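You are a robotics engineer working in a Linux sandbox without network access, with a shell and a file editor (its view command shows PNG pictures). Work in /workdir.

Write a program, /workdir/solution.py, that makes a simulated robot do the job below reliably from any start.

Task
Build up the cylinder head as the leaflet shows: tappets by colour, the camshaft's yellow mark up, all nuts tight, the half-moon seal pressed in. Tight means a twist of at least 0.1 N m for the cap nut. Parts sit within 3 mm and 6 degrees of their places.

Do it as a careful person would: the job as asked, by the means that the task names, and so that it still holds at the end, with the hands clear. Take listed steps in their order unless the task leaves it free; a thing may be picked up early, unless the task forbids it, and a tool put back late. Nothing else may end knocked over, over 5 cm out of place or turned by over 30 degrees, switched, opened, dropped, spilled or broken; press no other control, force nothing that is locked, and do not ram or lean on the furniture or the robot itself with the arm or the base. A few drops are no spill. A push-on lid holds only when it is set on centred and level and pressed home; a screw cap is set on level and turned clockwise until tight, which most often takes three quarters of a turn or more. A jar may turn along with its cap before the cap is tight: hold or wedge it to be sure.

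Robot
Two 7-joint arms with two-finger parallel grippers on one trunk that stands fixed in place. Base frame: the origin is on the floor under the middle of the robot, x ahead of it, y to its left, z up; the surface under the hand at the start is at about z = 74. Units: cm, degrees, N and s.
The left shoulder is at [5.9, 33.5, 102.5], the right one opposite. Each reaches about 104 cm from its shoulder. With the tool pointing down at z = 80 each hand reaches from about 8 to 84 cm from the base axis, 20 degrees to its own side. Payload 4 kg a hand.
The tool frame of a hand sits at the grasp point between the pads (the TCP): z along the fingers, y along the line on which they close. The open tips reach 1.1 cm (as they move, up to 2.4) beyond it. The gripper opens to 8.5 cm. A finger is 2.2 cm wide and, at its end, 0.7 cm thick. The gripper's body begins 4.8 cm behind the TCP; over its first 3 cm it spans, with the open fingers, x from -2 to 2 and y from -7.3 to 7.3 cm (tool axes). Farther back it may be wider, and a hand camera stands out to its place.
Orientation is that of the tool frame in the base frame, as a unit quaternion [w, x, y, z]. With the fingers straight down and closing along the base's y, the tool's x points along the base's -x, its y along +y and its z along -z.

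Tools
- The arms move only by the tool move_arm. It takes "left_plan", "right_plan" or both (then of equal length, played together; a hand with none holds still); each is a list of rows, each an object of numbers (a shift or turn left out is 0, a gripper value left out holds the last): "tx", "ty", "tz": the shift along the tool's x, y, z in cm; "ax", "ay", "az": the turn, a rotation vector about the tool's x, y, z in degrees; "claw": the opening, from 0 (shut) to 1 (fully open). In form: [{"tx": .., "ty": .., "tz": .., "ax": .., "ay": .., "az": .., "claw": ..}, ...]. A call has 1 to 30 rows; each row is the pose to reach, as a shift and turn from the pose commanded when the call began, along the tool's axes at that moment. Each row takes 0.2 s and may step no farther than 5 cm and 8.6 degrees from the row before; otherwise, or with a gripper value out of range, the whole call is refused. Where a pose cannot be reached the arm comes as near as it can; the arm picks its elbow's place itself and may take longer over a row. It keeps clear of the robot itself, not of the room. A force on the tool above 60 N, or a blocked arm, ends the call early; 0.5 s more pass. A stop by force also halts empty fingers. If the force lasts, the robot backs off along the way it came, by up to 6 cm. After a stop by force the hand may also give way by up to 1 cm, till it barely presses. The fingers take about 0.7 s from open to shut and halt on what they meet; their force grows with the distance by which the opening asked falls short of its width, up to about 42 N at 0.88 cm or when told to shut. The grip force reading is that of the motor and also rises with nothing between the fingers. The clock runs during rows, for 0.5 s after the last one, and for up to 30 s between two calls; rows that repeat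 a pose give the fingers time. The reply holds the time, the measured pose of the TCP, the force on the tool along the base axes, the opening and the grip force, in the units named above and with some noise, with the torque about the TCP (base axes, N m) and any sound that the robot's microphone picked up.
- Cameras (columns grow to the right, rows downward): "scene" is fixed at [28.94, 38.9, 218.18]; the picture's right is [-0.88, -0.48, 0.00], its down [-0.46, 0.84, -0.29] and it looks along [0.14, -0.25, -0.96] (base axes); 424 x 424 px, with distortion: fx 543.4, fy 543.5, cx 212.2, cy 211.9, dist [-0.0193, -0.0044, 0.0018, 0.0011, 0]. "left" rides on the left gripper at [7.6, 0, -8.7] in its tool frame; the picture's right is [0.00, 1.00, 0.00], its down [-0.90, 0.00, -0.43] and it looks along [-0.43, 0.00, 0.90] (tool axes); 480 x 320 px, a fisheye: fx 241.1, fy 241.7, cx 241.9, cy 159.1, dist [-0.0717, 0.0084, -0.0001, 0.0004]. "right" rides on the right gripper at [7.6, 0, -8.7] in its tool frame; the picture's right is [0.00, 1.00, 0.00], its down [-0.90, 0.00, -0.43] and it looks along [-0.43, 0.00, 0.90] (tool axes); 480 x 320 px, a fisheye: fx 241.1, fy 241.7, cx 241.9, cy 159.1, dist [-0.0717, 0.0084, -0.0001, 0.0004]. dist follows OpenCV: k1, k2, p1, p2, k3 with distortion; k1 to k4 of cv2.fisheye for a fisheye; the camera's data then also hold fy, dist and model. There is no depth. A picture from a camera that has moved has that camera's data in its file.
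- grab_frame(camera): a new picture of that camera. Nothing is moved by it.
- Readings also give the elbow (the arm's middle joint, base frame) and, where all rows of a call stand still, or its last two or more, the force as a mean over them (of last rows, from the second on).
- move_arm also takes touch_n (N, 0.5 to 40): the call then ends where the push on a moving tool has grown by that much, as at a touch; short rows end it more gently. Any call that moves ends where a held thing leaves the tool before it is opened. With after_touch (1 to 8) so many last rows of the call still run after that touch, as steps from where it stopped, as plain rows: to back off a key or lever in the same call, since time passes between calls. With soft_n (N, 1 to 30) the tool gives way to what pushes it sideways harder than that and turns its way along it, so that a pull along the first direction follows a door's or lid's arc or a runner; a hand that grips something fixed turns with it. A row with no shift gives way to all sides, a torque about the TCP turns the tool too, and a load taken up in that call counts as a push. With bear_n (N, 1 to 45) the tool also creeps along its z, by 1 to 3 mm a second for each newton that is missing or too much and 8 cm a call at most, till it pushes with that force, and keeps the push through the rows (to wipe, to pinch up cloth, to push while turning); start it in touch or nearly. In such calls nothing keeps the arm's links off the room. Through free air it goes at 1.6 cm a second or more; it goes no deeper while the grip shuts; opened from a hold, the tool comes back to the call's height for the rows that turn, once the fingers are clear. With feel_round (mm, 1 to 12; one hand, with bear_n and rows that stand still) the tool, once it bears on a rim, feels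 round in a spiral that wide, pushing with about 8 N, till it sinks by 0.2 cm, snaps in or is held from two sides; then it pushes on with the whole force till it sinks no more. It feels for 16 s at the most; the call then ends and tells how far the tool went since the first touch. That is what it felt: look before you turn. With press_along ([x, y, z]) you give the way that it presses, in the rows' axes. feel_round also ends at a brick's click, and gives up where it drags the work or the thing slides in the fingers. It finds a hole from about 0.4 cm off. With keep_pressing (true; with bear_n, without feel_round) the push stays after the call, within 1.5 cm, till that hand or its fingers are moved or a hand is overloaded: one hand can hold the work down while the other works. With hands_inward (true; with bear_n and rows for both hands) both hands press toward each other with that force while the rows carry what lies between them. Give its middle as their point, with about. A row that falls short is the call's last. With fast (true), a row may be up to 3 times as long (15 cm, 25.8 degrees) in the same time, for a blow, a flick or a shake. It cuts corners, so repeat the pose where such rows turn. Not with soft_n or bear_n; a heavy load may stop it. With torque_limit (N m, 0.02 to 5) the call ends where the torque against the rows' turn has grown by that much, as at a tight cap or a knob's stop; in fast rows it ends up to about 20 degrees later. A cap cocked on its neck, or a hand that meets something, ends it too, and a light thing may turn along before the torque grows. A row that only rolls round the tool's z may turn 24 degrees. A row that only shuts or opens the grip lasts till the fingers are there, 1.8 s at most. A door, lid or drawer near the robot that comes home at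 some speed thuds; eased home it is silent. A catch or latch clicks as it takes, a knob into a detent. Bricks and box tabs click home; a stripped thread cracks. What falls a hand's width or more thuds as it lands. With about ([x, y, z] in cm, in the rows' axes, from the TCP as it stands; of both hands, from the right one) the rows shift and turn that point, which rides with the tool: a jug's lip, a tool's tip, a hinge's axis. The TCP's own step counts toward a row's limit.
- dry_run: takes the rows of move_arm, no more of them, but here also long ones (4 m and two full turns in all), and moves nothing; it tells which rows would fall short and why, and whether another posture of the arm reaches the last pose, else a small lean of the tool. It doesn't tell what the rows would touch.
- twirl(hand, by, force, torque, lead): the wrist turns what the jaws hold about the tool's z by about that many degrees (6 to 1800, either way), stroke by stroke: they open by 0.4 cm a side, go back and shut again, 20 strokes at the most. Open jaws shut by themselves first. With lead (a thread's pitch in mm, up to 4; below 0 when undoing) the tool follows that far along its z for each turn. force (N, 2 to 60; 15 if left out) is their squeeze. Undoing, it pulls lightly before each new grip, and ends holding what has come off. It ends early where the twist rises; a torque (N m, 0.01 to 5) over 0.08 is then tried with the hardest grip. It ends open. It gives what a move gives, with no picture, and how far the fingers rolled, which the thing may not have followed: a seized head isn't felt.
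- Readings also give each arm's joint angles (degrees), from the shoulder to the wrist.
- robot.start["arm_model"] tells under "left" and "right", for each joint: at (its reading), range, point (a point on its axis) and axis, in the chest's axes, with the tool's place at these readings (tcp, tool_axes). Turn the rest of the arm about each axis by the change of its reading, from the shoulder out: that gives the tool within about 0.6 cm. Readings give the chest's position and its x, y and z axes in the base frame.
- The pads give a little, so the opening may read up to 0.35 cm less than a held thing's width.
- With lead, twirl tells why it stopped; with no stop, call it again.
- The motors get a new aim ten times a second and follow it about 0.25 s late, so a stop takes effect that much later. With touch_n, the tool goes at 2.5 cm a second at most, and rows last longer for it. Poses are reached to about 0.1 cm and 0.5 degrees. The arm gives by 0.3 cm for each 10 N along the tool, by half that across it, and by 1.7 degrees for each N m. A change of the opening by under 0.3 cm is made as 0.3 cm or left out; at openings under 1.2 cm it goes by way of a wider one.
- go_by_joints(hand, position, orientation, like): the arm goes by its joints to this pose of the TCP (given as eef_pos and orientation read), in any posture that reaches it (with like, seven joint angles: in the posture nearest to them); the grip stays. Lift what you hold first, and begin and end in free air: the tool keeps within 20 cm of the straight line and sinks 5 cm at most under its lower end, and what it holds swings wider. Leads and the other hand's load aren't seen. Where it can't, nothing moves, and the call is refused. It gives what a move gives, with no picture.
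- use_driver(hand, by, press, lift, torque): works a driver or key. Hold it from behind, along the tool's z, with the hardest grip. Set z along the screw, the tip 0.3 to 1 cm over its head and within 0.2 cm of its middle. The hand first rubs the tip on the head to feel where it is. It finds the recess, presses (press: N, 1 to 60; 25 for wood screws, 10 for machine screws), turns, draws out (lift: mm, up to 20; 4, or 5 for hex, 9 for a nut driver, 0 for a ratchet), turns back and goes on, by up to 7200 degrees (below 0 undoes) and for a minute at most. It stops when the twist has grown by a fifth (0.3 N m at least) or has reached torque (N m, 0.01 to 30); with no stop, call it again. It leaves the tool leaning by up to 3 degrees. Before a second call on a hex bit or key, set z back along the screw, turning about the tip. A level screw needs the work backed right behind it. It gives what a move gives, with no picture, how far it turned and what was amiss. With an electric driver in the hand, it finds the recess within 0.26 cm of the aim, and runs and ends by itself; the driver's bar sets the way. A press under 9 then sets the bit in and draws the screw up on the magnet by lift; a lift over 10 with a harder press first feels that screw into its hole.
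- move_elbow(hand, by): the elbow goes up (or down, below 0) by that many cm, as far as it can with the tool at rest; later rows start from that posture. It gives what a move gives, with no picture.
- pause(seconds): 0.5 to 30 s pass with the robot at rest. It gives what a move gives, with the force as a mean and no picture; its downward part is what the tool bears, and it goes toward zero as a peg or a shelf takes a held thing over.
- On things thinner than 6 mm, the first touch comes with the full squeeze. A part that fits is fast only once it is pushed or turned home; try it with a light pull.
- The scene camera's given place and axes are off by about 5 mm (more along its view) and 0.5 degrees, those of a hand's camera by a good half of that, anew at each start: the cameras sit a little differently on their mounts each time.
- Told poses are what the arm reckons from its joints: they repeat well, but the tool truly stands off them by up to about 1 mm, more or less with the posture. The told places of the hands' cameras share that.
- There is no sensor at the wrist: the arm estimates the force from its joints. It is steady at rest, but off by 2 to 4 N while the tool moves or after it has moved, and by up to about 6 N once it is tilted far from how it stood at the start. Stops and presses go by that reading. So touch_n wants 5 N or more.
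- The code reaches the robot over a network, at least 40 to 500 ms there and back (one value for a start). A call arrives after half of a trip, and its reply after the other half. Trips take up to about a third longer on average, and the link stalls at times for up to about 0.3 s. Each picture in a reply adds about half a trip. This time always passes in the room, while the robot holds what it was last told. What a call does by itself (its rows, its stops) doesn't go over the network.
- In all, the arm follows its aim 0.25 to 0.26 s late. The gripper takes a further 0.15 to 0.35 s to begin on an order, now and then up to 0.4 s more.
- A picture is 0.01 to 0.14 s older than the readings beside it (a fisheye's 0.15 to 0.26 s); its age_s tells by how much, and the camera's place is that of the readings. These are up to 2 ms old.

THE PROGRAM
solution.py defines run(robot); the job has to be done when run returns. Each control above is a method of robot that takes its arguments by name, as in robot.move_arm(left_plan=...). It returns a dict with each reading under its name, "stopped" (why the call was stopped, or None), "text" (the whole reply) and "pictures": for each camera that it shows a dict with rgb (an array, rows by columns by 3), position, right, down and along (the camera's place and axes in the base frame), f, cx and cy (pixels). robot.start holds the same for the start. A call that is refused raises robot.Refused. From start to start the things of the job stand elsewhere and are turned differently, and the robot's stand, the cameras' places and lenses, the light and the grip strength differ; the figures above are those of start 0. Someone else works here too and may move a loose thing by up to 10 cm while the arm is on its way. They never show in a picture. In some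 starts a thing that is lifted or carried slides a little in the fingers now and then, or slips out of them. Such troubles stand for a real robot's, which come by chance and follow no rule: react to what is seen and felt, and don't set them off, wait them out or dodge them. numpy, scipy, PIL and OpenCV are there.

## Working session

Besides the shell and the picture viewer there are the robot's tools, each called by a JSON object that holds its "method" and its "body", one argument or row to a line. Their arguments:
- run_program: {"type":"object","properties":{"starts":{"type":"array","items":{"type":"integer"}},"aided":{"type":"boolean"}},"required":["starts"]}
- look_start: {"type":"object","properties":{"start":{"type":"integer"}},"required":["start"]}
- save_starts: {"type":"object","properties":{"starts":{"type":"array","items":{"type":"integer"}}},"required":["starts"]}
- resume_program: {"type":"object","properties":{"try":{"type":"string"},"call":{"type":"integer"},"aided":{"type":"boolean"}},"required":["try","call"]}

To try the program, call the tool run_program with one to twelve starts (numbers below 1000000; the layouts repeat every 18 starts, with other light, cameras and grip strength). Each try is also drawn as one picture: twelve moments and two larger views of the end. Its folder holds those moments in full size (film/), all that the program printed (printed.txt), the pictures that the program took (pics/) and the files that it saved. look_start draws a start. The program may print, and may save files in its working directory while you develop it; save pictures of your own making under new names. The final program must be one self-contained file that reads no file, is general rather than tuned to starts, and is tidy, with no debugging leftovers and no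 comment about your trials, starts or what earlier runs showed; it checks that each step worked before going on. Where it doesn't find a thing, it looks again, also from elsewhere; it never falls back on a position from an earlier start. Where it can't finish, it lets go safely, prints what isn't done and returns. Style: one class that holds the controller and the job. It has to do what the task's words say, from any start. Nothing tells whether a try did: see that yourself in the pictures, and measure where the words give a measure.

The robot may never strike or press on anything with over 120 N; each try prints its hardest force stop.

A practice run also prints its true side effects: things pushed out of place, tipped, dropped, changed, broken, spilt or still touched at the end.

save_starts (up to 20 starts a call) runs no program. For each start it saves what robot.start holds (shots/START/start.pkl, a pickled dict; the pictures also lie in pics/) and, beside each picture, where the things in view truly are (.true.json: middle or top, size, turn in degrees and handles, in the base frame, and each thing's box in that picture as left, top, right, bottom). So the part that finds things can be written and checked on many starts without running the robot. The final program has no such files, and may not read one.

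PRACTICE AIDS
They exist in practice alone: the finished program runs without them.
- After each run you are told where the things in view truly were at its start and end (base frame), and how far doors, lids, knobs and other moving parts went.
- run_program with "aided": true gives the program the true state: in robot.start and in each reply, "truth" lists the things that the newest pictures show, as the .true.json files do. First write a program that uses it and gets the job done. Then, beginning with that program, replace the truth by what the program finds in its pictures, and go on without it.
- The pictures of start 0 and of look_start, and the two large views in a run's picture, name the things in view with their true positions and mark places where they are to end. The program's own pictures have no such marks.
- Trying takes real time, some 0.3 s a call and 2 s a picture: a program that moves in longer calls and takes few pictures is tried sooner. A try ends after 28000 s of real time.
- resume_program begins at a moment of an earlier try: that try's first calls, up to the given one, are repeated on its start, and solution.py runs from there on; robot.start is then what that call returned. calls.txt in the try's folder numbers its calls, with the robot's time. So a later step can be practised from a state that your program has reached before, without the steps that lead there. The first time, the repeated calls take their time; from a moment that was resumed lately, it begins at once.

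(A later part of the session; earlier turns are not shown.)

```bash
cd /workdir; cat p4_work.py
```

```text
    # ------------------------------------------------------------ picking up and setting down

    def hover_over(self, grasp):
        point, axes = grip_pose(grasp.part, grasp.grip, HOVER)
        here, present = self.pose(grasp.hand)
        try:
            if np.linalg.norm(point - here) > 1 or angle_between(axes, present) > 8 or self.opening(grasp.hand) < 8:
                self.travel(grasp.hand, point, axes, FULL_OPENING)
        except Mishap:
            grasp.part.failed.append(axes)
            raise

    def approach(self, seat):
        """Brings a hand over a part for this seat, looks at the part and settles on a grasp."""
        parts = self.listed(seat.kind)
        if seat.kind == "camshaft":
            self.examine_shaft(parts[0])
            grasp = self.shaft_grasp(seat, parts[0])
        else:
            grasp = self.choose_grasp(seat, [part for part in parts if part.examined] or parts)
            if not grasp.part.examined:
                self.hover_over(grasp)
                self.find_again(self.look(grasp.hand), grasp.part)
                grasp = self.choose_grasp(seat, [grasp.part])
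        self.hover_over(grasp)
        return grasp

    def refine(self, view, part):
        """Takes an upright part's exact place from a view from just above it. Tells if it is there."""
        if part.kind == "camshaft":
            seen = fit_shaft([view], part, .6)
            seen = changed(seen, yaw=part.yaw) if seen.score > .15 else None
        else:
            seen = measure(view, part) if stands_upright(part) else None
        if seen is None or flat_distance(seen.point, part.point) > (.4 if part.examined else .8):
            return False
        part.point = seen.point
        if part.kind not in TAPPETS:
            part.yaw += wrap(seen.yaw - part.yaw, 60 if part.kind == "nut" else 180)
        return True

    def close_on(self, hand, part, grip):
        """Lowers the fingers round a part and shuts them. On the camshaft they are moved along till they miss the cams."""
        heavy = part.kind == "camshaft"
        self.move(hand, *grip_pose(part, grip, 4.5 if heavy else 2.8), step=2., opening=grip.gap)
        if not self.refine(self.look(hand), part) and not part.examined:
            raise Mishap(f"the {part.kind} is not under the fingers")
        for shift in (0, -.2, .4, -.6) if heavy else (0,):
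            part.point = part.point + shift * unit(part.yaw)
            self.move(hand, *grip_pose(part, grip, 3.5 if heavy else 1.8))
            point, axes = grip_pose(part, grip)
            if self.feel(hand, point, axes, .4, 8.) and np.linalg.norm(self.pose(hand)[0] - point) > .25:
                note("NOTE met", self.pose(hand)[0] - point)
                break
            self.set_jaws(hand, grip.width - .5 if part.kind == "seal" else 0.)
            view = self.look(hand)
            if grip.least < self.opening(hand) < grip.width + .15:
                return view
            note("NOTE opening", self.opening(hand), grip.width)
            self.set_jaws(hand, grip.gap + .5 * heavy)
        part.failed.append(axes)
        raise Mishap(f"the {part.kind} was not gripped squarely")

    def pick(self, grasp):
        hand, part, grip = grasp.hand, grasp.part, grasp.grip
        try:
            view = self.close_on(hand, part, grip)
        except Mishap:
            self.lose(part)
            raise
        point, axes = self.pose(hand)
        offset = axes.T @ (part.point - point)
        offset[1] = -grip.axes[:, 1] @ grip.point
        self.forget(part)
        if part.kind == "camshaft" and not self.shaft_at_first:
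            self.shaft_at_first = part
        self.held = Record(hand=hand, part=part, grip=grip, offset=offset, opening=self.opening(hand))
        seen = self.see_held(view) if grasp.manner == "direct" else None
        if seen and flat_distance(seen.point, part.point) < .4:
            self.held.offset = axes.T @ (seen.point - point)

    def drag(self, grasp):
        """Slides a part out of a corner with the shut fingers on its top."""
        hand, (point, axes) = grasp.hand, grip_pose(grasp.part, grasp.grip)
        grasp.part.failed.append(axes)
        self.lose(grasp.part)
        self.set_jaws(hand, 0.)
        self.move(hand, point + 2 * UP, axes, 2.)
        if self.feel(hand, point - .6 * UP, axes, .25, 6.) and self.pose(hand)[0][2] < point[2] + .3:
            start = self.pose(hand)
            self.play(hand, [start] * 3 + line(start, (start[0] + grasp.stroke, axes), .2), bear_n=5)
        self.draw_back(hand, HOVER)

    def held_part(self):
        """The held part as it should stand now."""
        point, axes = self.pose(self.held.hand)
        return changed(self.held.part, point=point + axes @ self.held.offset, yaw=bearing(axes @ self.held.grip.axes[0]))

    def see_held(self, view):
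        part = self.held_part()
        if part.kind == "camshaft":
            return part
        seen = measure_held_nut(view, part) if part.kind == "nut" else measure(view, part)
        if seen and part.kind == "seal":
            closing = self.pose(self.held.hand)[1][:, 1]
            return changed(seen, point=seen.point - (seen.point - part.point) @ closing * closing)
        return seen

    def check_hold(self, view):
        """Makes sure that the part still sits in the hand as it was gripped."""
        hold = self.held
        seen = self.see_held(view)
        point, axes = self.pose(hold.hand)
        slide = axes.T @ (seen.point - point) - hold.offset if seen else None
        note("hold" if seen and np.linalg.norm(slide) < .15 else "HOLD", slide, self.opening(hold.hand) - hold.opening)
        if seen and np.linalg.norm(slide) > .22:
            raise Mishap(f"the {hold.part.kind} has slid in the fingers")
        if seen:
            hold.offset = hold.offset + .7 * slide

    def let_go(self, margin=.7, distance=3.):
        hold, self.held = self.held, None
        self.set_jaws(hold.hand, min(hold.grip.width + margin, FULL_OPENING))
        self.draw_back(hold.hand, distance)

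    def lower_to(self, part):
        """Takes the held part to this pose, till it touches. Tells if it got there."""
        hold = self.held
        point, axes = grip_pose(part, hold.grip)
        self.travel(hold.hand, point + HOVER * self.way_back(axes), axes)
        self.move(hold.hand, point + 5 * self.way_back(axes), axes, 2.)
        self.feel(hold.hand, point + .6 * UP, axes, .5) or self.feel(hold.hand, point - .6 * UP, axes, .2, 6.)
        return self.pose(hold.hand)[0][2] < point[2] + 1.

    def set_down(self, takers):
        """Stands the held part on a free spot of the bench, or else where it lay. The camshaft goes back to where it lay at first."""
        hold, taken = self.held, []
        if hold.part.kind == "camshaft":
            part = changed(self.shaft_at_first, roll=hold.grip.release, failed=[])
            self.lower_to(part)
        else:
            for _ in range(3):
                part = self.choose_spot(hold, takers, taken) or hold.part
                if self.lower_to(part):
                    break
                taken.append(part.point)
                self.draw_back(hold.hand, 5.)
            if part is not hold.part:
                stands = changed(self.held_part(), roll=part.roll, pitch=0.)
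                part = resting(part.kind, at_height(middle_of(stands), TABLE_Z), stands.yaw, part.roll if is_fallen(part) else 0.)
        if stands_upright(hold.part) and hold.grip.square:
            self.loose.append(part)
        else:
            self.lose(part)
        self.let_go(JAW_MARGIN + .6, HOVER)

    def sits_in(self, part, seat):
        return stands_upright(part) and flat_distance(part.point, self.part_at(seat).point) < .4 and part.point[2] < seat.rest + .3

    def accept_fallen_in(self):
        """Counts a tappet or cap as fitted where it has been seen to have dropped right into a seat for it."""
        for part, seat in product(self.loose, self.seats(done=False)):
            if part.kind == seat.kind in TAPPETS + ("cap",) and self.sits_in(part, seat):
                note("NOTE fell in", seat)
                self.forget(part)
                seat.done = True

    def bring(self, seat):
        """Ends with a part in this seat, held unless it fell in. It may have to be righted or passed to the other hand first."""
        for _ in range(7):
            if seat.kind == "camshaft":
                self.search_shaft()
            else:
                self.search(seat.kind)
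            self.accept_fallen_in()
            if seat.done:
                return
            if not self.listed(seat.kind):
                raise Trouble("the part was not found")
            grasp = self.approach(seat)
            if grasp.manner == "drag":
                self.drag(grasp)
                continue
            self.pick(grasp)
            if grasp.manner == "direct" and seat.kind != "camshaft" and self.sits_in(grasp.part, seat):
                return
            self.draw_back(grasp.hand, HOVER, 1.5)
            if grasp.manner == "direct":
                return self.insert(seat)
            self.set_down(self.fitting_hands(seat))
        raise Mishap(f"the {seat.name} could not be brought")

    # ------------------------------------------------------------ fitting

    def seat_place(self, hand, seat, view=None):
        """Where this arm finds a seat, corrected by the nearest dots in a view."""
        head = self.head_for[hand]
        place = on_head(head, seat.u, seat.v, seat.z)
        dots, total, weights = dot_places(head), np.zeros(3), .05
        for number, pixel in see_dots(view, head) if view else ():
            miss = slide_to_height(view, view.place + rays(view, pixel), FLOOR_Z) - dots[number]
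            if np.linalg.norm(miss) < .4:
                weight = 1 / (1 + (flat_distance(dots[number], place) / 6) ** 2)
                total, weights = total + weight * miss, weights + weight
        note("dots", total / weights, weights)
        return place + total / weights

    def fitting_axes(self, seat):
        """The tool's axes that bring the held part into line with its seat."""
        hold, yaw = self.held, self.head_for[self.held.hand].yaw
        outward = self.outward(hold.hand, on_head(self.head, seat.u, seat.v, 0))
        if seat.kind == "nut":
            return tool_axes(outward)
        heading = yaw + 90 if seat.kind in TAPPETS else yaw + (90 if seat.kind == "camshaft" else 0) + bearing(hold.grip.axes[:, 0])
        return tool_axes(outward + wrap(heading - outward, 360 if seat.kind == "camshaft" else 180))

    def insert(self, seat):
        """Lowers the held part into or onto its seat till it touches there. Where it catches, it is tried a little to either side."""
        hold = self.held
        hand, axes, heavy = hold.hand, self.fitting_axes(seat), seat.kind == "camshaft"
        over_studs = STUD_Z + 1.2 + (FLANGE_RADIUS if heavy else SIZE[seat.kind][2])

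        def tool_at(z):
            return at_height(place, z) - axes @ hold.offset

        def aim():
            view = self.look(hand)
            self.check_hold(view)
            return self.seat_place(hand, seat, view)

        def is_down():
            return self.held_part().point[2] < seat.rest + (.85 if heavy else .25)

        place, self.snapped = self.seat_place(hand, seat), False
        self.travel(hand, tool_at(over_studs), axes)
        place = aim()
        self.move(hand, tool_at(over_studs - .4), axes)
        for shift in np.outer((0, .13, -.13, .26, -.26), axes[:, 0]):
            if not self.feel(hand, tool_at(seat.entry + .4) + shift, axes, .5):
                place = aim()
                self.move(hand, tool_at(seat.entry + .25) + shift, axes)
                self.feel(hand, tool_at(seat.rest - .35) + shift, axes, .2)
                if not is_down() and seat.kind != "seal":
                    self.play(hand, [self.pose(hand)] * 2, bear_n=8, feel_round=3)
                    note("blocked, felt round")
                note("in", self.held_part().point - at_height(place, seat.rest), self.reading[hand + "_force"])
                if is_down():
                    return self.move(hand, tool_at(max(seat.rest, self.held_part().point[2] - .2)), axes) if heavy else None
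            note("blocked", self.held_part().point - place, self.reading[hand + "_force"])
            self.draw_back(hand, 1.)
        self.lose(self.part_at(seat))
        raise Mishap(f"the {seat.name} did not go into its place")

    def tighten(self, hand, seat):
        """Runs the held nut down its stud till the twist has risen to each of the marks. A nut that binds at once is eased back."""
        lowest = self.pose(hand)[0][2] - (self.held_part().point[2] - seat.z)
        self.held, stops, eased = None, 0, False
        if TWIRL < 500:
            self.reading = self.robot.twirl(hand=hand, by=TWIRL, force=25, torque=.15, lead=1.25); return
        for _ in range(9):
            to_go = self.pose(hand)[0][2] - lowest
            self.reading = self.robot.twirl(hand=hand, by=180 if stops else 900, force=25, torque=NUT_TORQUES[stops],
                                            lead=NUT_PITCH if to_go > 0 else .1)
            note("twirl", self.reading["stopped"], self.pose(hand)[0][2] - lowest, self.reading["fingers rolled"], self.opening(hand))
            stops = stops + 1 if "torque asked" in str(self.reading["stopped"]) else 0
            if stops and not eased and self.pose(hand)[0][2] > lowest + .45:
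                self.reading = self.robot.twirl(hand=hand, by=-120, force=25)
                stops, eased = 0, True
            if stops == len(NUT_TORQUES):
                return
        self.lose(self.part_at(seat))
        raise Mishap(f"{seat.name} did not become tight")

    def press_seal(self, hand, seat):
        """Levels the seal gently with a finger on each end. Only once it lies low is it pressed hard, till it snaps home."""
        axes, place = self.pose(hand)[1], self.seat_place(hand, seat)

        def press(opening, force, shifts=(0,) * 8):
            home = place + tip_reach(opening) * UP
            self.set_jaws(hand, opening)
            self.feel(hand, home - .2 * UP, axes, .25, 6.)
            touch = self.pose(hand)[0] - home
            self.play(hand, [(self.pose(hand)[0] + shift * axes[:, 0], axes) for shift in shifts], bear_n=force)
            height = self.pose(hand)[0][2] - home[2]
            note("seal", force, touch, height, self.reading[hand + "_force"], self.reading.get("heard"))
            self.draw_back(hand, 2.5)
            return height

        if any(press(2.4, force, shifts) < .25 for force, shifts in ((8, (0,) * 5), (10, 2 * WIGGLE), (15, 3 * WIGGLE))):
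            for force in (25, 35, 44, 45):
                if press(1.3, force) < .12 and (self.snapped or force == 45):
                    return
        self.lose(self.part_at(seat))
        raise Mishap("the seal did not go home")

    def turn_shaft(self, hand, seat, error):
        """Turns the camshaft in its saddles by its flange, as far as the arm allows, with that end raised so that the cams pass."""
        shaft = changed(self.part_at(seat, hand), examined=True)
        heading = 180 * (wrap(shaft.yaw - self.outward(hand, shaft.point)) > 90)

        def grip(lean, shift=0.):
            return shaft_grip(SHAFT_MARK + .75 + shift, FLANGE_RADIUS, heading, lean)

        def pose(lean, shift, lift, back=0.):
            return grip_pose(changed(shaft, point=shaft.point + lift * UP), grip(lean, shift), back)

        leans = [lean for lean in range(-45, 46, 5) if self.best_grasp([hand], shaft, [grip(lean)], self.solids(), .45)]
        if not leans:
            raise Mishap("the camshaft's flange can't be reached")
        first, last = np.clip(np.mean(leans) + error.roll * np.array([.5, -.5]), min(leans), max(leans))
        self.travel(hand, *pose(first, error.shift, .25, HOVER), 2 * FLANGE_RADIUS + 2)
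        self.move(hand, *pose(first, error.shift, .25, 4.5), step=2.)
        if not self.feel(hand, *pose(first, error.shift, .25), .4, 8.):
            self.set_jaws(hand, 0.)
        if abs(self.opening(hand) - 2 * FLANGE_RADIUS) > .4:
            raise Mishap("the fingers did not get round the camshaft's flange")
        arc = [pose(lean, shift, .7) for lean, shift in np.linspace((first, error.shift), (last, 0), 3 + int(abs(last - first) / 5))]
        self.play(hand, arc + [pose(last, 0., .25)])
        note("NOTE turned", leans[0], leans[-1], first, last, self.opening(hand), self.reading[hand + "_force"], self.reading["stopped"])
        self.set_jaws(hand, 2 * FLANGE_RADIUS + 2)
        self.draw_back(hand, 5.)

    def true_up_shaft(self, hand, seat):
        """Looks at the camshaft and turns it till it lies in its saddles with the mark up."""
        for _ in range(8):
            error = self.shaft_in_saddles(hand, seat)
            if error is None:
                break
            if abs(error.roll) <= 3 and abs(error.shift) < .25:
                return
            hand = nearer_hand(on_head(self.head, seat.u + SHAFT_MARK, 0, 0))
            self.turn_shaft(hand, seat, error)
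        self.lose(self.part_at(seat))
        raise Mishap("the camshaft does not lie as it should")

    def leave_seated(self, seat):
        """Lets go of a tappet or cap and makes sure that it stays in its seat: by eye, or by touch if that leaves a doubt."""
        hold, pose = self.held, self.pose(self.held.hand)
        hand, part = hold.hand, changed(self.part_at(seat), point=self.seat_place(hold.hand, seat))
        self.let_go()
        plainness = how_plain(self.look(hand), part)
        note("seated" if plainness > FAINT else "NOTE seated", seat.kind, plainness)
        if plainness < FAINT:
            self.feel(hand, *pose)
            self.held = hold
            self.set_jaws(hand, 0.)
            self.let_go()

    def fit(self, seat):
        if seat.kind == "cap" and not self.bare_head:
            self.bare_head = self.look_round_head()
        self.bring(seat)
        if seat.done:
            return
        hand = self.held.hand
        if seat.kind == "nut":
            self.tighten(hand, seat)
            self.draw_back(hand, 3.)
        elif seat.kind == "camshaft":
            self.let_go()
            self.true_up_shaft(hand, seat)
        elif seat.kind == "seal":
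            self.let_go()
            self.press_seal(hand, seat)
        else:
            self.leave_seated(seat)
        seat.done = True

    # ------------------------------------------------------------ the job

    def recover(self):
        """Brings the hands into a safe state after a mishap: clear of the work and empty."""
        for hand in set(HANDS) - self.parked:
            if self.held is None:
                self.set_jaws(hand, min(self.opening(hand) + .5, FULL_OPENING))
            if self.pose(hand)[0][2] < 88:
                self.draw_back(hand, HOVER)
        if self.held:
            self.set_down(HANDS)

    def persist(self, action, tries):
        """Does something, and after a mishap anew. Returns why it failed in the end, or None."""
        for attempt in range(tries):
            try:
                if attempt:
                    self.recover()
                return action()
            except (Mishap, self.robot.Refused) as mishap:
                note("MISHAP", mishap)
                reason = str(mishap)
            except Trouble as trouble:
                note("MISHAP TROUBLE", trouble)
                return str(trouble)
        return reason

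    def work_on(self, seat):
        """Tries to fill a seat, with a fresh look at the parts that could not be gripped before."""
        while self.stuck:
            self.lose(changed(self.stuck.pop(), failed=[]))
        seat.trouble = None
        seat.trouble = self.persist(lambda: self.fit(seat), 12)
        if seat.trouble:
            self.persist(self.recover, 2)

    def assemble(self):
        """Takes the leaflet's steps in order, each in two rounds if need be, and none before the one ahead of it is complete."""
        for step in self.steps:
            for seat in 2 * sorted(step, key=lambda seat: len(self.fitting_hands(seat))):
                if not seat.done:
                    self.work_on(seat)
            if GATE and not all(seat.done for seat in step):
                return

    def build(self):
        try:
            trouble = self.persist(self.survey, 2)
            if trouble:
                print(f"The job could not be begun: {trouble}.")
            else:
                self.assemble()
        finally:
            if self.seats(done=False):
                self.persist(self.recover, 2)
            for hand in HANDS:
                self.persist(lambda: self.park(hand), 2)
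            for seat in self.seats(done=False):
                print(f"Not done: {seat.name} ({seat.trouble or 'not begun'}).")
```

```bash
cd /workdir; cat p1_geom.py
```

```text
"""Builds up a cylinder head: tappets, camshaft, bearing caps, cap nuts and half-moon seal.

Units are cm, degrees and N. The head's frame has u along the camshaft toward its flange, v across
it away from the robot and z up from the floor. A tool's heading is the direction of its x axis,
the side on which its camera sits.
"""
from functools import lru_cache
from itertools import combinations, product
from types import SimpleNamespace as Record

import cv2
import numpy as np
from scipy.ndimage import gaussian_filter, gaussian_filter1d, map_coordinates
from scipy.optimize import least_squares
from scipy.spatial.transform import Rotation

UP = np.array([0., 0., 1.])
HANDS = ("left", "right")
SIDE = {"left": 1., "right": -1.}

# The robot.
FULL_OPENING = 8.5
UPPER_ARM, FOREARM, WRIST_TO_TCP = 42.1, 31.4, 30.95
ARM_REACH = (30., 72.3)
CAMERA_IN_TOOL = np.array([7.6, 0., -8.6])
CAMERA_TILT = 25.5
TRAVEL_Z, HOVER = 95., 11.

# The head.
TABLE_Z, FLOOR_Z, BORE_Z, RIM_Z, STUD_Z = 74., 81.8, 80.1, 84.2, 87.85
HEAD_HALF = (16., 6.4)
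SADDLES = (-8.8, 0., 8.8)
BORES = [(u + du, colour) for u in SADDLES for du, colour in ((-2.6, "red"), (2.6, "blue"))]
DOT_V, DOT_RADIUS = -2.8, .5
STUD_V = 2.45
NOTCH_U = -15.6

# The parts. A part's point is the middle of its top face; the camshaft's lies on its axis, where it is gripped.
TAPPETS = ("red", "blue")
SIZE = {"red": (2.7, 2.7, 2.6), "blue": (3., 3., 2.6), "cap": (7.4, 1.8, 2.), "nut": (1.8, 1.8, 1.4), "seal": (3.8, 1.6, 1.9)}
HOLDER_LIFT = {"red": .8, "blue": .8, "seal": 1.}
DISC_RADIUS = {"red": .95, "blue": 1.1}
HOLE_RADIUS = {"cap": .45, "nut": .4}
CAP_SEAM = 1.52
NUT_PITCH, NUT_TORQUES = 1.25, (.15, .18)
WIGGLE = np.array([.1, .2, .1, -.1, -.25, -.1, .1, .25, .1, -.1, 0, 0])
SHAFT_RADIUS, CAM_RADIUS, FLANGE_RADIUS, REST_Z = 1.1, 1.4, 2.4, 77.4
SHAFT_TIP, SHAFT_COLLARS, SHAFT_MARK, SHAFT_SEAT_U = -18.15, (3.05, 5.6), 13.4, 4.35
SHAFT_BARE = np.r_[-17.6, -17, -14.6:-11.5:.75, -9.3, -8.3, -5.8:-2.7:.75, -.6, 0, .6, 4.4, 8.5:11.6:.75]


def leaflet_steps():
    """The seats of each step, with the height of the part's point when it enters, when it rests and when it is home."""
    def seat(kind, name, u, v, entry, rest, home):
        return Record(kind=kind, name=name, u=u, v=v, entry=entry, rest=rest, z=home, done=False, trouble=None)

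    return [[seat(colour, f"{colour} tappet in bore {k}", u, 0., 84.4, 82.7, 82.7) for k, (u, colour) in enumerate(BORES, 1)],
            [seat("camshaft", "camshaft", SHAFT_SEAT_U, 0., 86., RIM_Z, RIM_Z)],
            [seat("cap", f"bearing cap {k}", u, 0., 89.85, 86.2, 86.2) for k, u in enumerate(SADDLES, 1)],
            [seat("nut", f"nut {k}", u, v, 89.25, 88.4, 87.6) for k, (u, v) in enumerate(product(SADDLES, (-STUD_V, STUD_V)), 1)],
            [seat("seal", "half-moon seal", NOTCH_U, 0., 85.3, 84.85, 84.15)]]


# ---------------------------------------------------------------- geometry

def changed(record, **fields):
    return Record(**{**vars(record), **fields})


def new_part(kind, point, yaw, roll=0., pitch=0.):
    """Roll is the turn about the part's length: a small part stands at 0, lies on its side at 90 and on its top at 180.

    A part is `examined` once it has been seen from all sides; `failed` holds the tool's axes in grips that went wrong.
    """
    return Record(kind=kind, point=point, yaw=yaw, roll=roll, pitch=pitch, examined=False, failed=[])


def part_axes(part):
    return turn(part.yaw * UP) @ turn([0, -part.pitch, 0]) @ turn([part.roll, 0, 0])


def is_fallen(part):
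    return part.kind != "camshaft" and abs(part.roll) > 45


def stands_upright(part):
    return part.kind == "camshaft" or part.roll == part.pitch == 0


def extent(part):
    """A small part's length, width and height as it lies."""
    return np.abs(part_axes(changed(part, yaw=0.))) @ SIZE[part.kind]


def middle_of(part):
    return part.point - SIZE[part.kind][2] / 2 * part_axes(part)[:, 2]


def resting(kind, place, yaw, roll=0.):
    """A small part that rests on a level surface at this place."""
    part = new_part(kind, np.zeros(3), yaw, roll)
    return changed(part, point=place + extent(part)[2] / 2 * UP - middle_of(part))


def wrap(angle, period=360.):
    return (angle + period / 2) % period - period / 2


def unit(angle):
    return np.array([np.cos(np.radians(angle)), np.sin(np.radians(angle)), 0.])


def bearing(vector):
    return float(np.degrees(np.arctan2(vector[1], vector[0])))


def turn(vector):
    return Rotation.from_rotvec(vector, degrees=True).as_matrix()


def turn_of(matrix):
    return Rotation.from_matrix(matrix).as_rotvec(degrees=True)


def angle_between(axes, other):
    return float(np.linalg.norm(turn_of(axes.T @ other)))


def at_height(point, z):
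    return np.array([point[0], point[1], z], float)


def flat_distance(a, b):
    return float(np.hypot(a[0] - b[0], a[1] - b[1]))


def nearer_hand(point):
    return "left" if point[1] > 0 else "right"


def tool_axes(heading, tilt=0., lean=0.):
    """A tool that points down. Tilt swings the fingers toward the heading, lean across it."""
    return turn(UP * heading) @ np.diag([1., -1., -1.]) @ turn([0, tilt, 0]) @ turn([lean, 0, 0])


def heading_and_swing(axes):
    """Splits a tool's axes into its heading and the turn that swings it off the vertical."""
    normal = np.cross(-UP, axes[:, 2])
    size = np.linalg.norm(normal)
    swing = normal / max(size, 1e-9) * np.degrees(np.arctan2(size, -axes[2, 2]))
    return bearing(turn(-swing) @ axes[:, 0]), swing


def line(start, end, step, turn_step=8., spin=None):
    """Poses along a straight line; `spin` is the change of heading, where it isn't the shortest."""
    (heading, swing), (last_heading, last_swing) = heading_and_swing(start[1]), heading_and_swing(end[1])
    spin = wrap(last_heading - heading) if spin is None else spin
    angle = (abs(spin) + np.linalg.norm(last_swing - swing))
    count = int(np.ceil(max(np.linalg.norm(end[0] - start[0]) / step, angle / turn_step, 1e-6)))
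    return [(start[0] + (end[0] - start[0]) * k, turn(swing + (last_swing - swing) * k) @ tool_axes(heading + spin * k))
            for k in np.arange(1, count + 1) / count]


def tip_reach(opening):
    """How far the finger tips stand beyond the TCP."""
    return float(np.sqrt(5.71 ** 2 - (opening / 2 - .55) ** 2) - 3.26)


def on_head(head, u, v, z):
    return head.origin + u * unit(head.yaw + 90) + v * unit(head.yaw) + z * UP


def head_coordinates(head, point):
    offset = np.asarray(point) - head.origin
    return offset @ unit(head.yaw + 90), offset @ unit(head.yaw)


# ---------------------------------------------------------------- cameras

def make_view(picture, mount=np.zeros(6), balance=np.ones(3)):
    """A fisheye picture with its colours balanced and its told pose corrected by `mount`."""
    left, _, right = np.linalg.svd(np.array([picture[k] for k in ("right", "down", "along")], float).T)
    told = Record(place=np.array(picture["position"], float), axes=left @ right)
    view = Record(told=told, rgb=picture["rgb"].astype(np.float32) * balance.astype(np.float32),
                  focal=np.array([picture["f"], picture["fy"]]), middle=np.array([picture["cx"], picture["cy"]]),
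                  dist=np.array(picture["dist"], float))
    return remounted(view, mount)


def remounted(view, mount):
    told = view.told
    return changed(view, place=told.place + told.axes @ mount[:3], axes=told.axes @ turn(mount[3:]))


def distortion(view, angle):
    return 1 + angle ** 2 * np.polyval(view.dist[::-1], angle ** 2)


def project(view, points):
    local = (np.asarray(points, float) - view.place) @ view.axes
    off_axis = np.hypot(local[..., 0], local[..., 1]) + 1e-12
    angle = np.arctan2(off_axis, local[..., 2])
    return local[..., :2] * (angle * distortion(view, angle) / off_axis)[..., None] * view.focal + view.middle


def rays(view, pixels):
    plane = (np.asarray(pixels, float) - view.middle) / view.focal
    bent = np.hypot(plane[..., 0], plane[..., 1]) + 1e-12
    angle = bent
    for _ in range(10):
        angle = bent / distortion(view, angle)
    return np.concatenate([plane * (np.sin(angle) / bent)[..., None], np.cos(angle)[..., None]], -1) @ view.axes.T


def slide_to_height(view, point, z):
    """The point at height z that the camera sees in line with this one."""
    ray = np.asarray(point) - view.place
    return view.place + ray * ((z - view.place[2]) / ray[..., 2])[..., None]


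def sample(view, points):
    pixels = project(view, points).astype(np.float32)
    return cv2.remap(view.rgb, pixels[..., 0], pixels[..., 1], cv2.INTER_CUBIC)


def in_picture(view, points, margin=4, past_fingers=False):
    """Whether points fall on the usable part of the picture, clear of the gripper's body or its open fingers too."""
    pixels = project(view, points)
    x, y = np.abs(pixels[..., 0] - view.middle[0]), pixels[..., 1]
    hidden = (y > 290) | ((y > 232) & (x > 62) & (x < 205))
    if past_fingers:
        hidden |= (y > 178) & (x > 68) & (x < y - 66)
    return (y > margin) & (np.hypot(x, y - view.middle[1]) < 236 - margin) & ~hidden


def crossing(sights):
    """The point nearest to the lines of sight, each given as (camera place, point seen)."""
    normal, total = np.zeros((3, 3)), np.zeros(3)
    for place, point in sights:
        ray = (point - place) / np.linalg.norm(point - place)
        across = np.eye(3) - np.outer(ray, ray)
        normal += across
        total += across @ place
    return np.linalg.lstsq(normal, total, rcond=None)[0]


def plan_view(view, centre, half, scale):
    """The picture as seen from straight above, true to scale on the level plane through `centre`."""
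    steps = np.arange(-half, half, 1 / scale)
    x, y = np.meshgrid(steps, steps)
    points = np.stack([x, y, 0 * x], -1) + centre
    return Record(rgb=sample(view, points), points=points, valid=in_picture(view, points), scale=scale)
```

```bash
cd /workdir; sed -n 1,330p p3_robot.py
```

```text
class Mishap(Exception):
    """A try at a step went wrong; it may be made again."""


class Trouble(Exception):
    """A step cannot be done."""


class HeadBuilder:
    """Controls both arms and builds up the cylinder head."""

    def __init__(self, robot):
        self.robot = robot
        self.reading = robot.start
        chest = np.array(robot.start["chest position"], float)
        self.shoulder = {hand: chest + robot.start["arm_model"][hand]["point"][1] for hand in HANDS}
        self.mount = {hand: np.zeros(6) for hand in HANDS}
        self.balance = {hand: colour_balance(robot.start["pictures"][hand]) for hand in HANDS}
        self.parked = set()
        self.head, self.head_for = None, {}
        self.bench, self.holders, self.leaflet, self.bare_head = None, [], [], []
        self.loose, self.stuck, self.hints, self.held = [], [], [], None
        self.steps, self.snapped, self.shaft_at_first = leaflet_steps(), False, None

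    # ------------------------------------------------------------ arms

    def pose(self, hand):
        w, x, y, z = self.reading[hand + "_orientation"]
        return np.array(self.reading[hand + "_eef_pos"], float), Rotation.from_quat([x, y, z, w]).as_matrix()

    def opening(self, hand):
        return self.reading[hand + "_opening"]

    def outward(self, hand, point):
        return bearing(point - self.shoulder[hand])

    def wrist(self, point, axes):
        return point - WRIST_TO_TCP * axes[:, 2]

    def wrist_roll(self, hand, point, axes):
        """The roll that the wrist needs for a pose: 0 with the camera outward, 180 at the joint's limit."""
        return wrap(heading_and_swing(axes)[0] - self.outward(hand, self.wrist(point, axes)))

    def present_roll(self, hand):
        joint = -SIDE[hand] * self.reading[hand + "_joint angles"][6]
        return joint + wrap(self.wrist_roll(hand, *self.pose(hand)) - joint)

    def wrist_bend(self, hand, point, axes):
        """The angle between forearm and tool that a pose needs with the elbow up."""
        arm = self.wrist(point, axes) - self.shoulder[hand]
        length = np.clip(np.linalg.norm(arm), *ARM_REACH)
        bend = np.arccos((FOREARM ** 2 + length ** 2 - UPPER_ARM ** 2) / (2 * FOREARM * length))
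        slope = np.arcsin(arm[2] / length) - bend
        return np.degrees(np.arccos((np.cos(slope) * unit(bearing(arm)) + np.sin(slope) * UP) @ axes[:, 2]))

    def reachable(self, hand, point, axes, spare=0.):
        """Whether the arm can take a pose with its elbow up, clear of the trunk and with every joint within its range."""
        arm = self.wrist(point, axes) - self.shoulder[hand]
        return (ARM_REACH[0] + spare < np.linalg.norm(arm) < ARM_REACH[1] - spare and SIDE[hand] * bearing(arm) > -62
                and self.wrist_bend(hand, point, axes) < 110 and abs(self.wrist_roll(hand, point, axes)) < 165)

    def within_reach(self, hand, point, axes):
        """The point, drawn toward the shoulder if the arm is too short for it."""
        arm = self.wrist(point, axes) - self.shoulder[hand]
        excess = np.hypot(arm[0], arm[1]) - np.sqrt(ARM_REACH[1] ** 2 - arm[2] ** 2)
        return point - max(excess, 0) * unit(bearing(arm))

    def overhead(self, hand, point, axes):
        """The pose at travelling height over this one, with as much of its slant as the wrist allows there."""
        heading, swing = heading_and_swing(axes)
        for share in np.linspace(1, 0, 11):
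            axes = turn(share * swing) @ tool_axes(heading)
            above = self.within_reach(hand, at_height(point, max(TRAVEL_Z, point[2])), axes)
            if self.wrist_bend(hand, above, axes) < 112:
                break
        return above, axes

    def play(self, hand, poses, opening=None, **options):
        """Runs through poses given in the base frame, in as few calls as may be. Tells if something stopped the arm."""
        while poses:
            start, axes = self.pose(hand)
            rows = []
            for point, target in poses[:30]:
                swing = turn_of(axes.T @ target)
                if rows and np.linalg.norm(swing) > 160:
                    break
                row = dict(zip(("tx", "ty", "tz", "ax", "ay", "az"), np.r_[axes.T @ (point - start), swing].tolist()))
                if opening is not None:
                    row["claw"] = min(opening / FULL_OPENING, 1.)
                rows.append(row)
            self.reading = self.robot.move_arm(**{hand + "_plan": rows}, **options)
            self.snapped |= "snap" in str(self.reading.get("heard"))
            self.notice_loss()
            if "left the tool" in str(self.reading["stopped"]):
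                poses = poses[len(rows) - 1:]
            elif self.reading["stopped"]:
                return True
            else:
                poses = poses[len(rows):]
            if poses:
                poses = line(self.pose(hand), poses[0], 4.5)[:-1] + poses
        return False

    def notice_loss(self):
        """Notices from the fingers' opening that the held part has slipped out."""
        hold = self.held
        if hold and (self.opening(hold.hand) < hold.opening - .4 or "left the" in str(self.reading["stopped"])):
            self.lose(self.held_part())
            self.held = None
            raise Mishap(f"the {hold.part.kind} has slipped out of the fingers")

    def move(self, hand, point, axes=None, step=3., opening=None):
        start = self.pose(hand)
        if self.play(hand, line(start, (point, start[1] if axes is None else axes), step), opening):
            raise Mishap(f"a move of the {hand} arm was stopped: {self.reading['stopped']}")

    def feel(self, hand, point, axes=None, step=.25, force=7.):
        """Moves till the tool touches something. Tells if it did."""
        start = self.pose(hand)
        return self.play(hand, line(start, (point, start[1] if axes is None else axes), step), touch_n=force)

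    def way_back(self, axes):
        """The way in which a hand leaves a place: along its fingers, or straight up with the camshaft."""
        return UP if self.held and self.held.part.kind == "camshaft" else -axes[:, 2]

    def draw_back(self, hand, distance, step=2.):
        point, axes = self.pose(hand)
        self.move(hand, point + distance * self.way_back(axes), step=step)

    def set_jaws(self, hand, opening):
        self.play(hand, [self.pose(hand)], opening)

    def route(self, hand, point, axes, step, turn_step):
        """Up, across clear of the leaflet with the wrist turning the way that its joint allows, and down."""
        start, end = self.pose(hand), (point, axes)
        above_start, above_end = self.overhead(hand, *start), self.overhead(hand, *end)
        swept = wrap(self.outward(hand, point) - self.outward(hand, start[0]))
        wanted = self.wrist_roll(hand, *end) - self.present_roll(hand) + swept
        spin = wanted + wrap(heading_and_swing(axes)[0] - heading_and_swing(start[1])[0] - wanted)
        for bow in (0, 5, 10, 15, 20):
            across = line(above_start, above_end, step / (1 + bow / 10), turn_step, spin)
            bows = bow * np.sin(np.linspace(0, np.pi, len(across) + 1))[1:]
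            across = [(self.within_reach(hand, p - b * unit(0), a), a) for (p, a), b in zip(across, bows)]
            gaps = clearance(carried(gripper_points(FULL_OPENING), [above_start] + across), self.leaflet)
            if len(across) < 4 or gaps.min() >= min(3, gaps[0] - .5, gaps[-1] - .5):
                break
        up = line(start, above_start, 4.) + [above_start] if above_start[0][2] > start[0][2] + .3 else []
        down = [above_end] + line(above_end, end, 4.) if above_end[0][2] > point[2] + .3 else []
        return up + across + down

    def go(self, hand, point, axes, opening=None):
        brisk = self.held is None
        poses = self.route(hand, point, axes, *((8., 16.) if brisk else (3.5, 7.)))
        if self.play(hand, poses, opening, fast=brisk):
            raise Mishap(f"the {hand} arm was stopped on its way: {self.reading['stopped']}")

    def travel(self, hand, point, axes, opening=None, tolerance=1.5):
        """Takes a hand to a pose over the bench, with the other one out of its way."""
        self.park(HANDS[hand == "left"])
        if self.held is None and self.twisted(hand):
            self.park(hand)
        self.parked.discard(hand)
        self.go(hand, point, axes, opening)
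        if abs(self.reading[hand + "_joint angles"][2]) > 45:
            self.reading = self.robot.move_elbow(hand=hand, by=20)
        if np.linalg.norm(self.pose(hand)[0] - point) > tolerance:
            raise Mishap(f"the {hand} arm fell short")

    def twisted(self, hand):
        """Whether the arm has drifted far from its plain posture with the elbow up."""
        joints = self.reading[hand + "_joint angles"]
        return abs(joints[0] + SIDE[hand] * self.outward(hand, self.wrist(*self.pose(hand)))) > 85 or abs(joints[4]) > 120

    def park(self, hand):
        if hand in self.parked and not self.twisted(hand):
            return
        point, axes = np.array([38., 62 * SIDE[hand], 103.]), tool_axes(-20 * SIDE[hand])
        self.go(hand, point, axes)
        if self.twisted(hand):
            x, y, z, w = Rotation.from_matrix(axes).as_quat()
            self.reading = self.robot.go_by_joints(hand=hand, position=point.tolist(), orientation=[w, x, y, z],
                                                   like=[-42, 17, 0, 91, 0, 72, 62])
        self.parked.add(hand)

    # ------------------------------------------------------------ looking

    def look(self, hand):
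        self.reading = self.robot.pause(seconds=.6)
        self.notice_loss()
        picture = self.robot.grab_frame(camera=hand)["pictures"][hand]
        return make_view(picture, self.mount[hand], self.balance[hand])

    def viewpoint(self, hand, target, distance, heading, tilt):
        """A pose that aims the camera at a target, as near to this tilt and distance as the arm takes with ease."""
        best, least = None, np.inf
        obstacles = [b for b in self.solids() if b.point[2] > FLOOR_Z] if self.bench else []
        lowest = TABLE_Z + HOVER if self.bench else TRAVEL_Z - 2
        for slant, further, pull in product(range(-10, 56, 5), (0, 5, 10), (0, 5, 10, 20, -5, -10, -20)):
            cost = abs(slant - tilt) + 2 * further + 4 * abs(pull)
            axes = tool_axes(heading, slant)
            sight = axes @ turn([0, -CAMERA_TILT, 0]) @ UP
            point = target - (distance + further) * sight - axes @ CAMERA_IN_TOOL - pull * unit(self.outward(hand, target))
            arm = self.wrist(point, axes) - self.shoulder[hand]
            if cost < least and point[2] > lowest and np.hypot(arm[0], arm[1]) > 27 + .4 * arm[2] and self.reachable(hand, point, axes, 1.):
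                if clearance(carried(gripper_points(FULL_OPENING), [(point, axes)]), obstacles)[0] > 3:
                    best, least = (point, axes), cost
        return best

    def look_at(self, hand, target, distance, heading=None, tilt=CAMERA_TILT):
        """A view of a target, in a list that is empty if the arm can't get one."""
        pose = self.viewpoint(hand, target, distance, self.outward(hand, target) if heading is None else heading, tilt)
        if pose is None:
            return []
        self.travel(hand, *pose, FULL_OPENING, np.inf)
        return [self.look(hand)]

    def look_round(self, target, distance):
        """Slanting views of a place from all sides."""
        views = []
        for hand in sorted(HANDS, key=lambda hand: -SIDE[hand] * target[1]):
            for roll, tilt in ((135, -10), (70, -10), (0, -10), (0, 55), (-70, -10), (-135, -10)) if len(views) < 4 else ():
                views += self.look_at(hand, target, distance, self.outward(hand, target) + roll, tilt)
        return views

    def locate_head(self):
        views = [make_view(self.robot.start["pictures"][hand], balance=self.balance[hand]) for hand in HANDS]
        for hand, x, y in (("right", 55, -5), ("left", 55, 10), ("right", 45, -15), ("left", 65, 0), ("left", 45, 15), (None, 0, 0)):
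            self.head = find_head(views)
            if self.head:
                return
            views += self.look_at(hand, np.array([x, y, TABLE_Z]), 44) if hand else []
        raise Trouble("the head was not found")

    def overview(self, hand):
        """Views from high up of the hand's half of the bench."""
        side, views = SIDE[hand], []
        for u, v in ((6, -15), (4, 11), (23, 10), (42, 17), (45, -6), (25, -12)):
            target = on_head(self.head, u * side, v, TABLE_Z)
            views += self.look_at(hand, target, 42, self.outward(hand, target) + 15 * side)
        return views

    def calibrate(self, hand, views):
        """Learns how the hand's camera sits, and where this arm finds the head, from views of the dots."""
        side = SIDE[hand]
        stations = ((2, 25, 130, 0), (1, 25, 60, 0), (0, 27, 0, 25), (2, 25, -50, 0), (3, 25, -125, 0),
                    (0, 30, 90, 15), (0, 30, -90, 15), (5, 32, 20, 10), (-4, 28, 30, 20))
        sightings = [(view, see_dots(view, self.head)) for view in views]
        for count, (u, distance, roll, tilt) in enumerate(stations, 1):
            target = on_head(self.head, u * side, DOT_V, FLOOR_Z)
            for view in self.look_at(hand, target, distance, self.outward(hand, target) + roll * side, tilt):
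                sightings.append((view, see_dots(view, self.head)))
            if count >= 5 and sum(len(dots) >= 2 for _, dots in sightings[len(views):]) >= 5:
                mount, head, error = fit_mount(sightings, self.head)
                if error < .6:
                    self.mount[hand], self.head_for[hand], self.head = mount, head, head
                    return [remounted(view, mount) for view, _ in sightings]
        raise Trouble(f"the {hand} camera could not be calibrated")

    def survey(self):
        """Finds the head, what stands around it and the loose parts."""
        self.locate_head()
        views = [view for hand in ("right", "left") for view in self.calibrate(hand, self.overview(hand))]
        self.bench = map_bench(views)
        self.holders, self.leaflet = wooden_holders(self.bench), leaflet(self.bench, self.head)
        self.list_shaft([view for view in views if view.place[2] > TABLE_Z + 36])
        self.list_parts(views, SIZE)

    # ------------------------------------------------------------ keeping track of the parts

    def list_shaft(self, views):
        """Lists the camshaft, going first by the views that are aimed nearest to the head."""
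        views = sorted(views, key=lambda v: flat_distance(slide_to_height(v, v.place + v.axes[:, 2], TABLE_Z), self.head.origin))
        for count in (6, len(views)):
            shaft = find_shaft(views[:count])
            note("NOTE shaft", shaft)
            if shaft.score > .16:
                return self.loose.append(shaft)

    def list_parts(self, views, kinds):
        """Lists the small parts that stand on the bench. What only one view shows is kept as a hint."""
        plans = [plan_view(view, at_height(view.place, TABLE_Z + 2.2), 38, 7) for view in views]
        for kind in kinds:
            sights = [(view, seen) for view, plan in zip(views, plans) for seen in spot(view, plan, kind)]
            found = [thing for thing in match_sights(sights, TABLE_Z - 1, TABLE_Z + 6.5) if self.lies_free(thing.point)]
            self.loose += filter(None, (self.standing(kind, thing) for thing in found))
            unexplained = [seen for _, seen in sights if clearance(seen.point[None], self.solids()) > 2.5]
            self.hints += [changed(new_part(kind, seen.point, seen.yaw), followed=False) for seen in unexplained[:3]]

    def lies_free(self, point):
        """Whether a thing seen here is neither a picture on the leaflet nor a gleam on the head or the camshaft."""
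        shaft = [b for part in self.listed("camshaft") for b in part_boxes(part)]
        return clearance(point[None], self.leaflet + head_boxes(self.head)[:1]) > 0 and clearance(point[None], shaft) > 1

    def standing(self, kind, thing):
        """A part that stands where a thing was seen, on the bench or in its holder; None if it is too high for that."""
        top = TABLE_Z + SIZE[kind][2]
        if clearance(at_height(thing.point, TABLE_Z)[None], self.holders) < -1.3:
            top += HOLDER_LIFT.get(kind, 0)
        if thing.point[2] < top + 1:
            return new_part(kind, at_height(thing.point, top), thing.yaw)

    def listed(self, kind):
        return [part for part in self.loose if part.kind == kind]

    def forget(self, part):
        self.loose = [other for other in self.loose if other is not part]

    def lose(self, part):
        """Takes a part off the list, to be looked for where it was last."""
        self.forget(part)
        self.hints.insert(0, changed(part, followed=False))

    def seats(self, done):
        return [seat for step in self.steps for seat in step if seat.done == done]

    def part_at(self, seat, hand=None):
        head = self.head_for.get(hand, self.head)
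        return new_part(seat.kind, on_head(head, seat.u, seat.v, seat.z), head.yaw + 90 * (seat.kind == "camshaft"))

    def solids(self, but=()):
        """The head, the leaflet and the known parts, loose or fitted."""
        parts = [part for part in self.loose + self.stuck if all(part is not other for other in but)]
        parts += [self.part_at(seat) for seat in self.seats(done=True)]
        return head_boxes(self.head) + self.leaflet + [b for part in parts for b in part_boxes(part)]

    def grounds(self, place, radius):
        """Points around a place on which a part may rest: on the bench, on the holders and in or on the head."""
        steps = np.arange(-radius, radius, .4)
```

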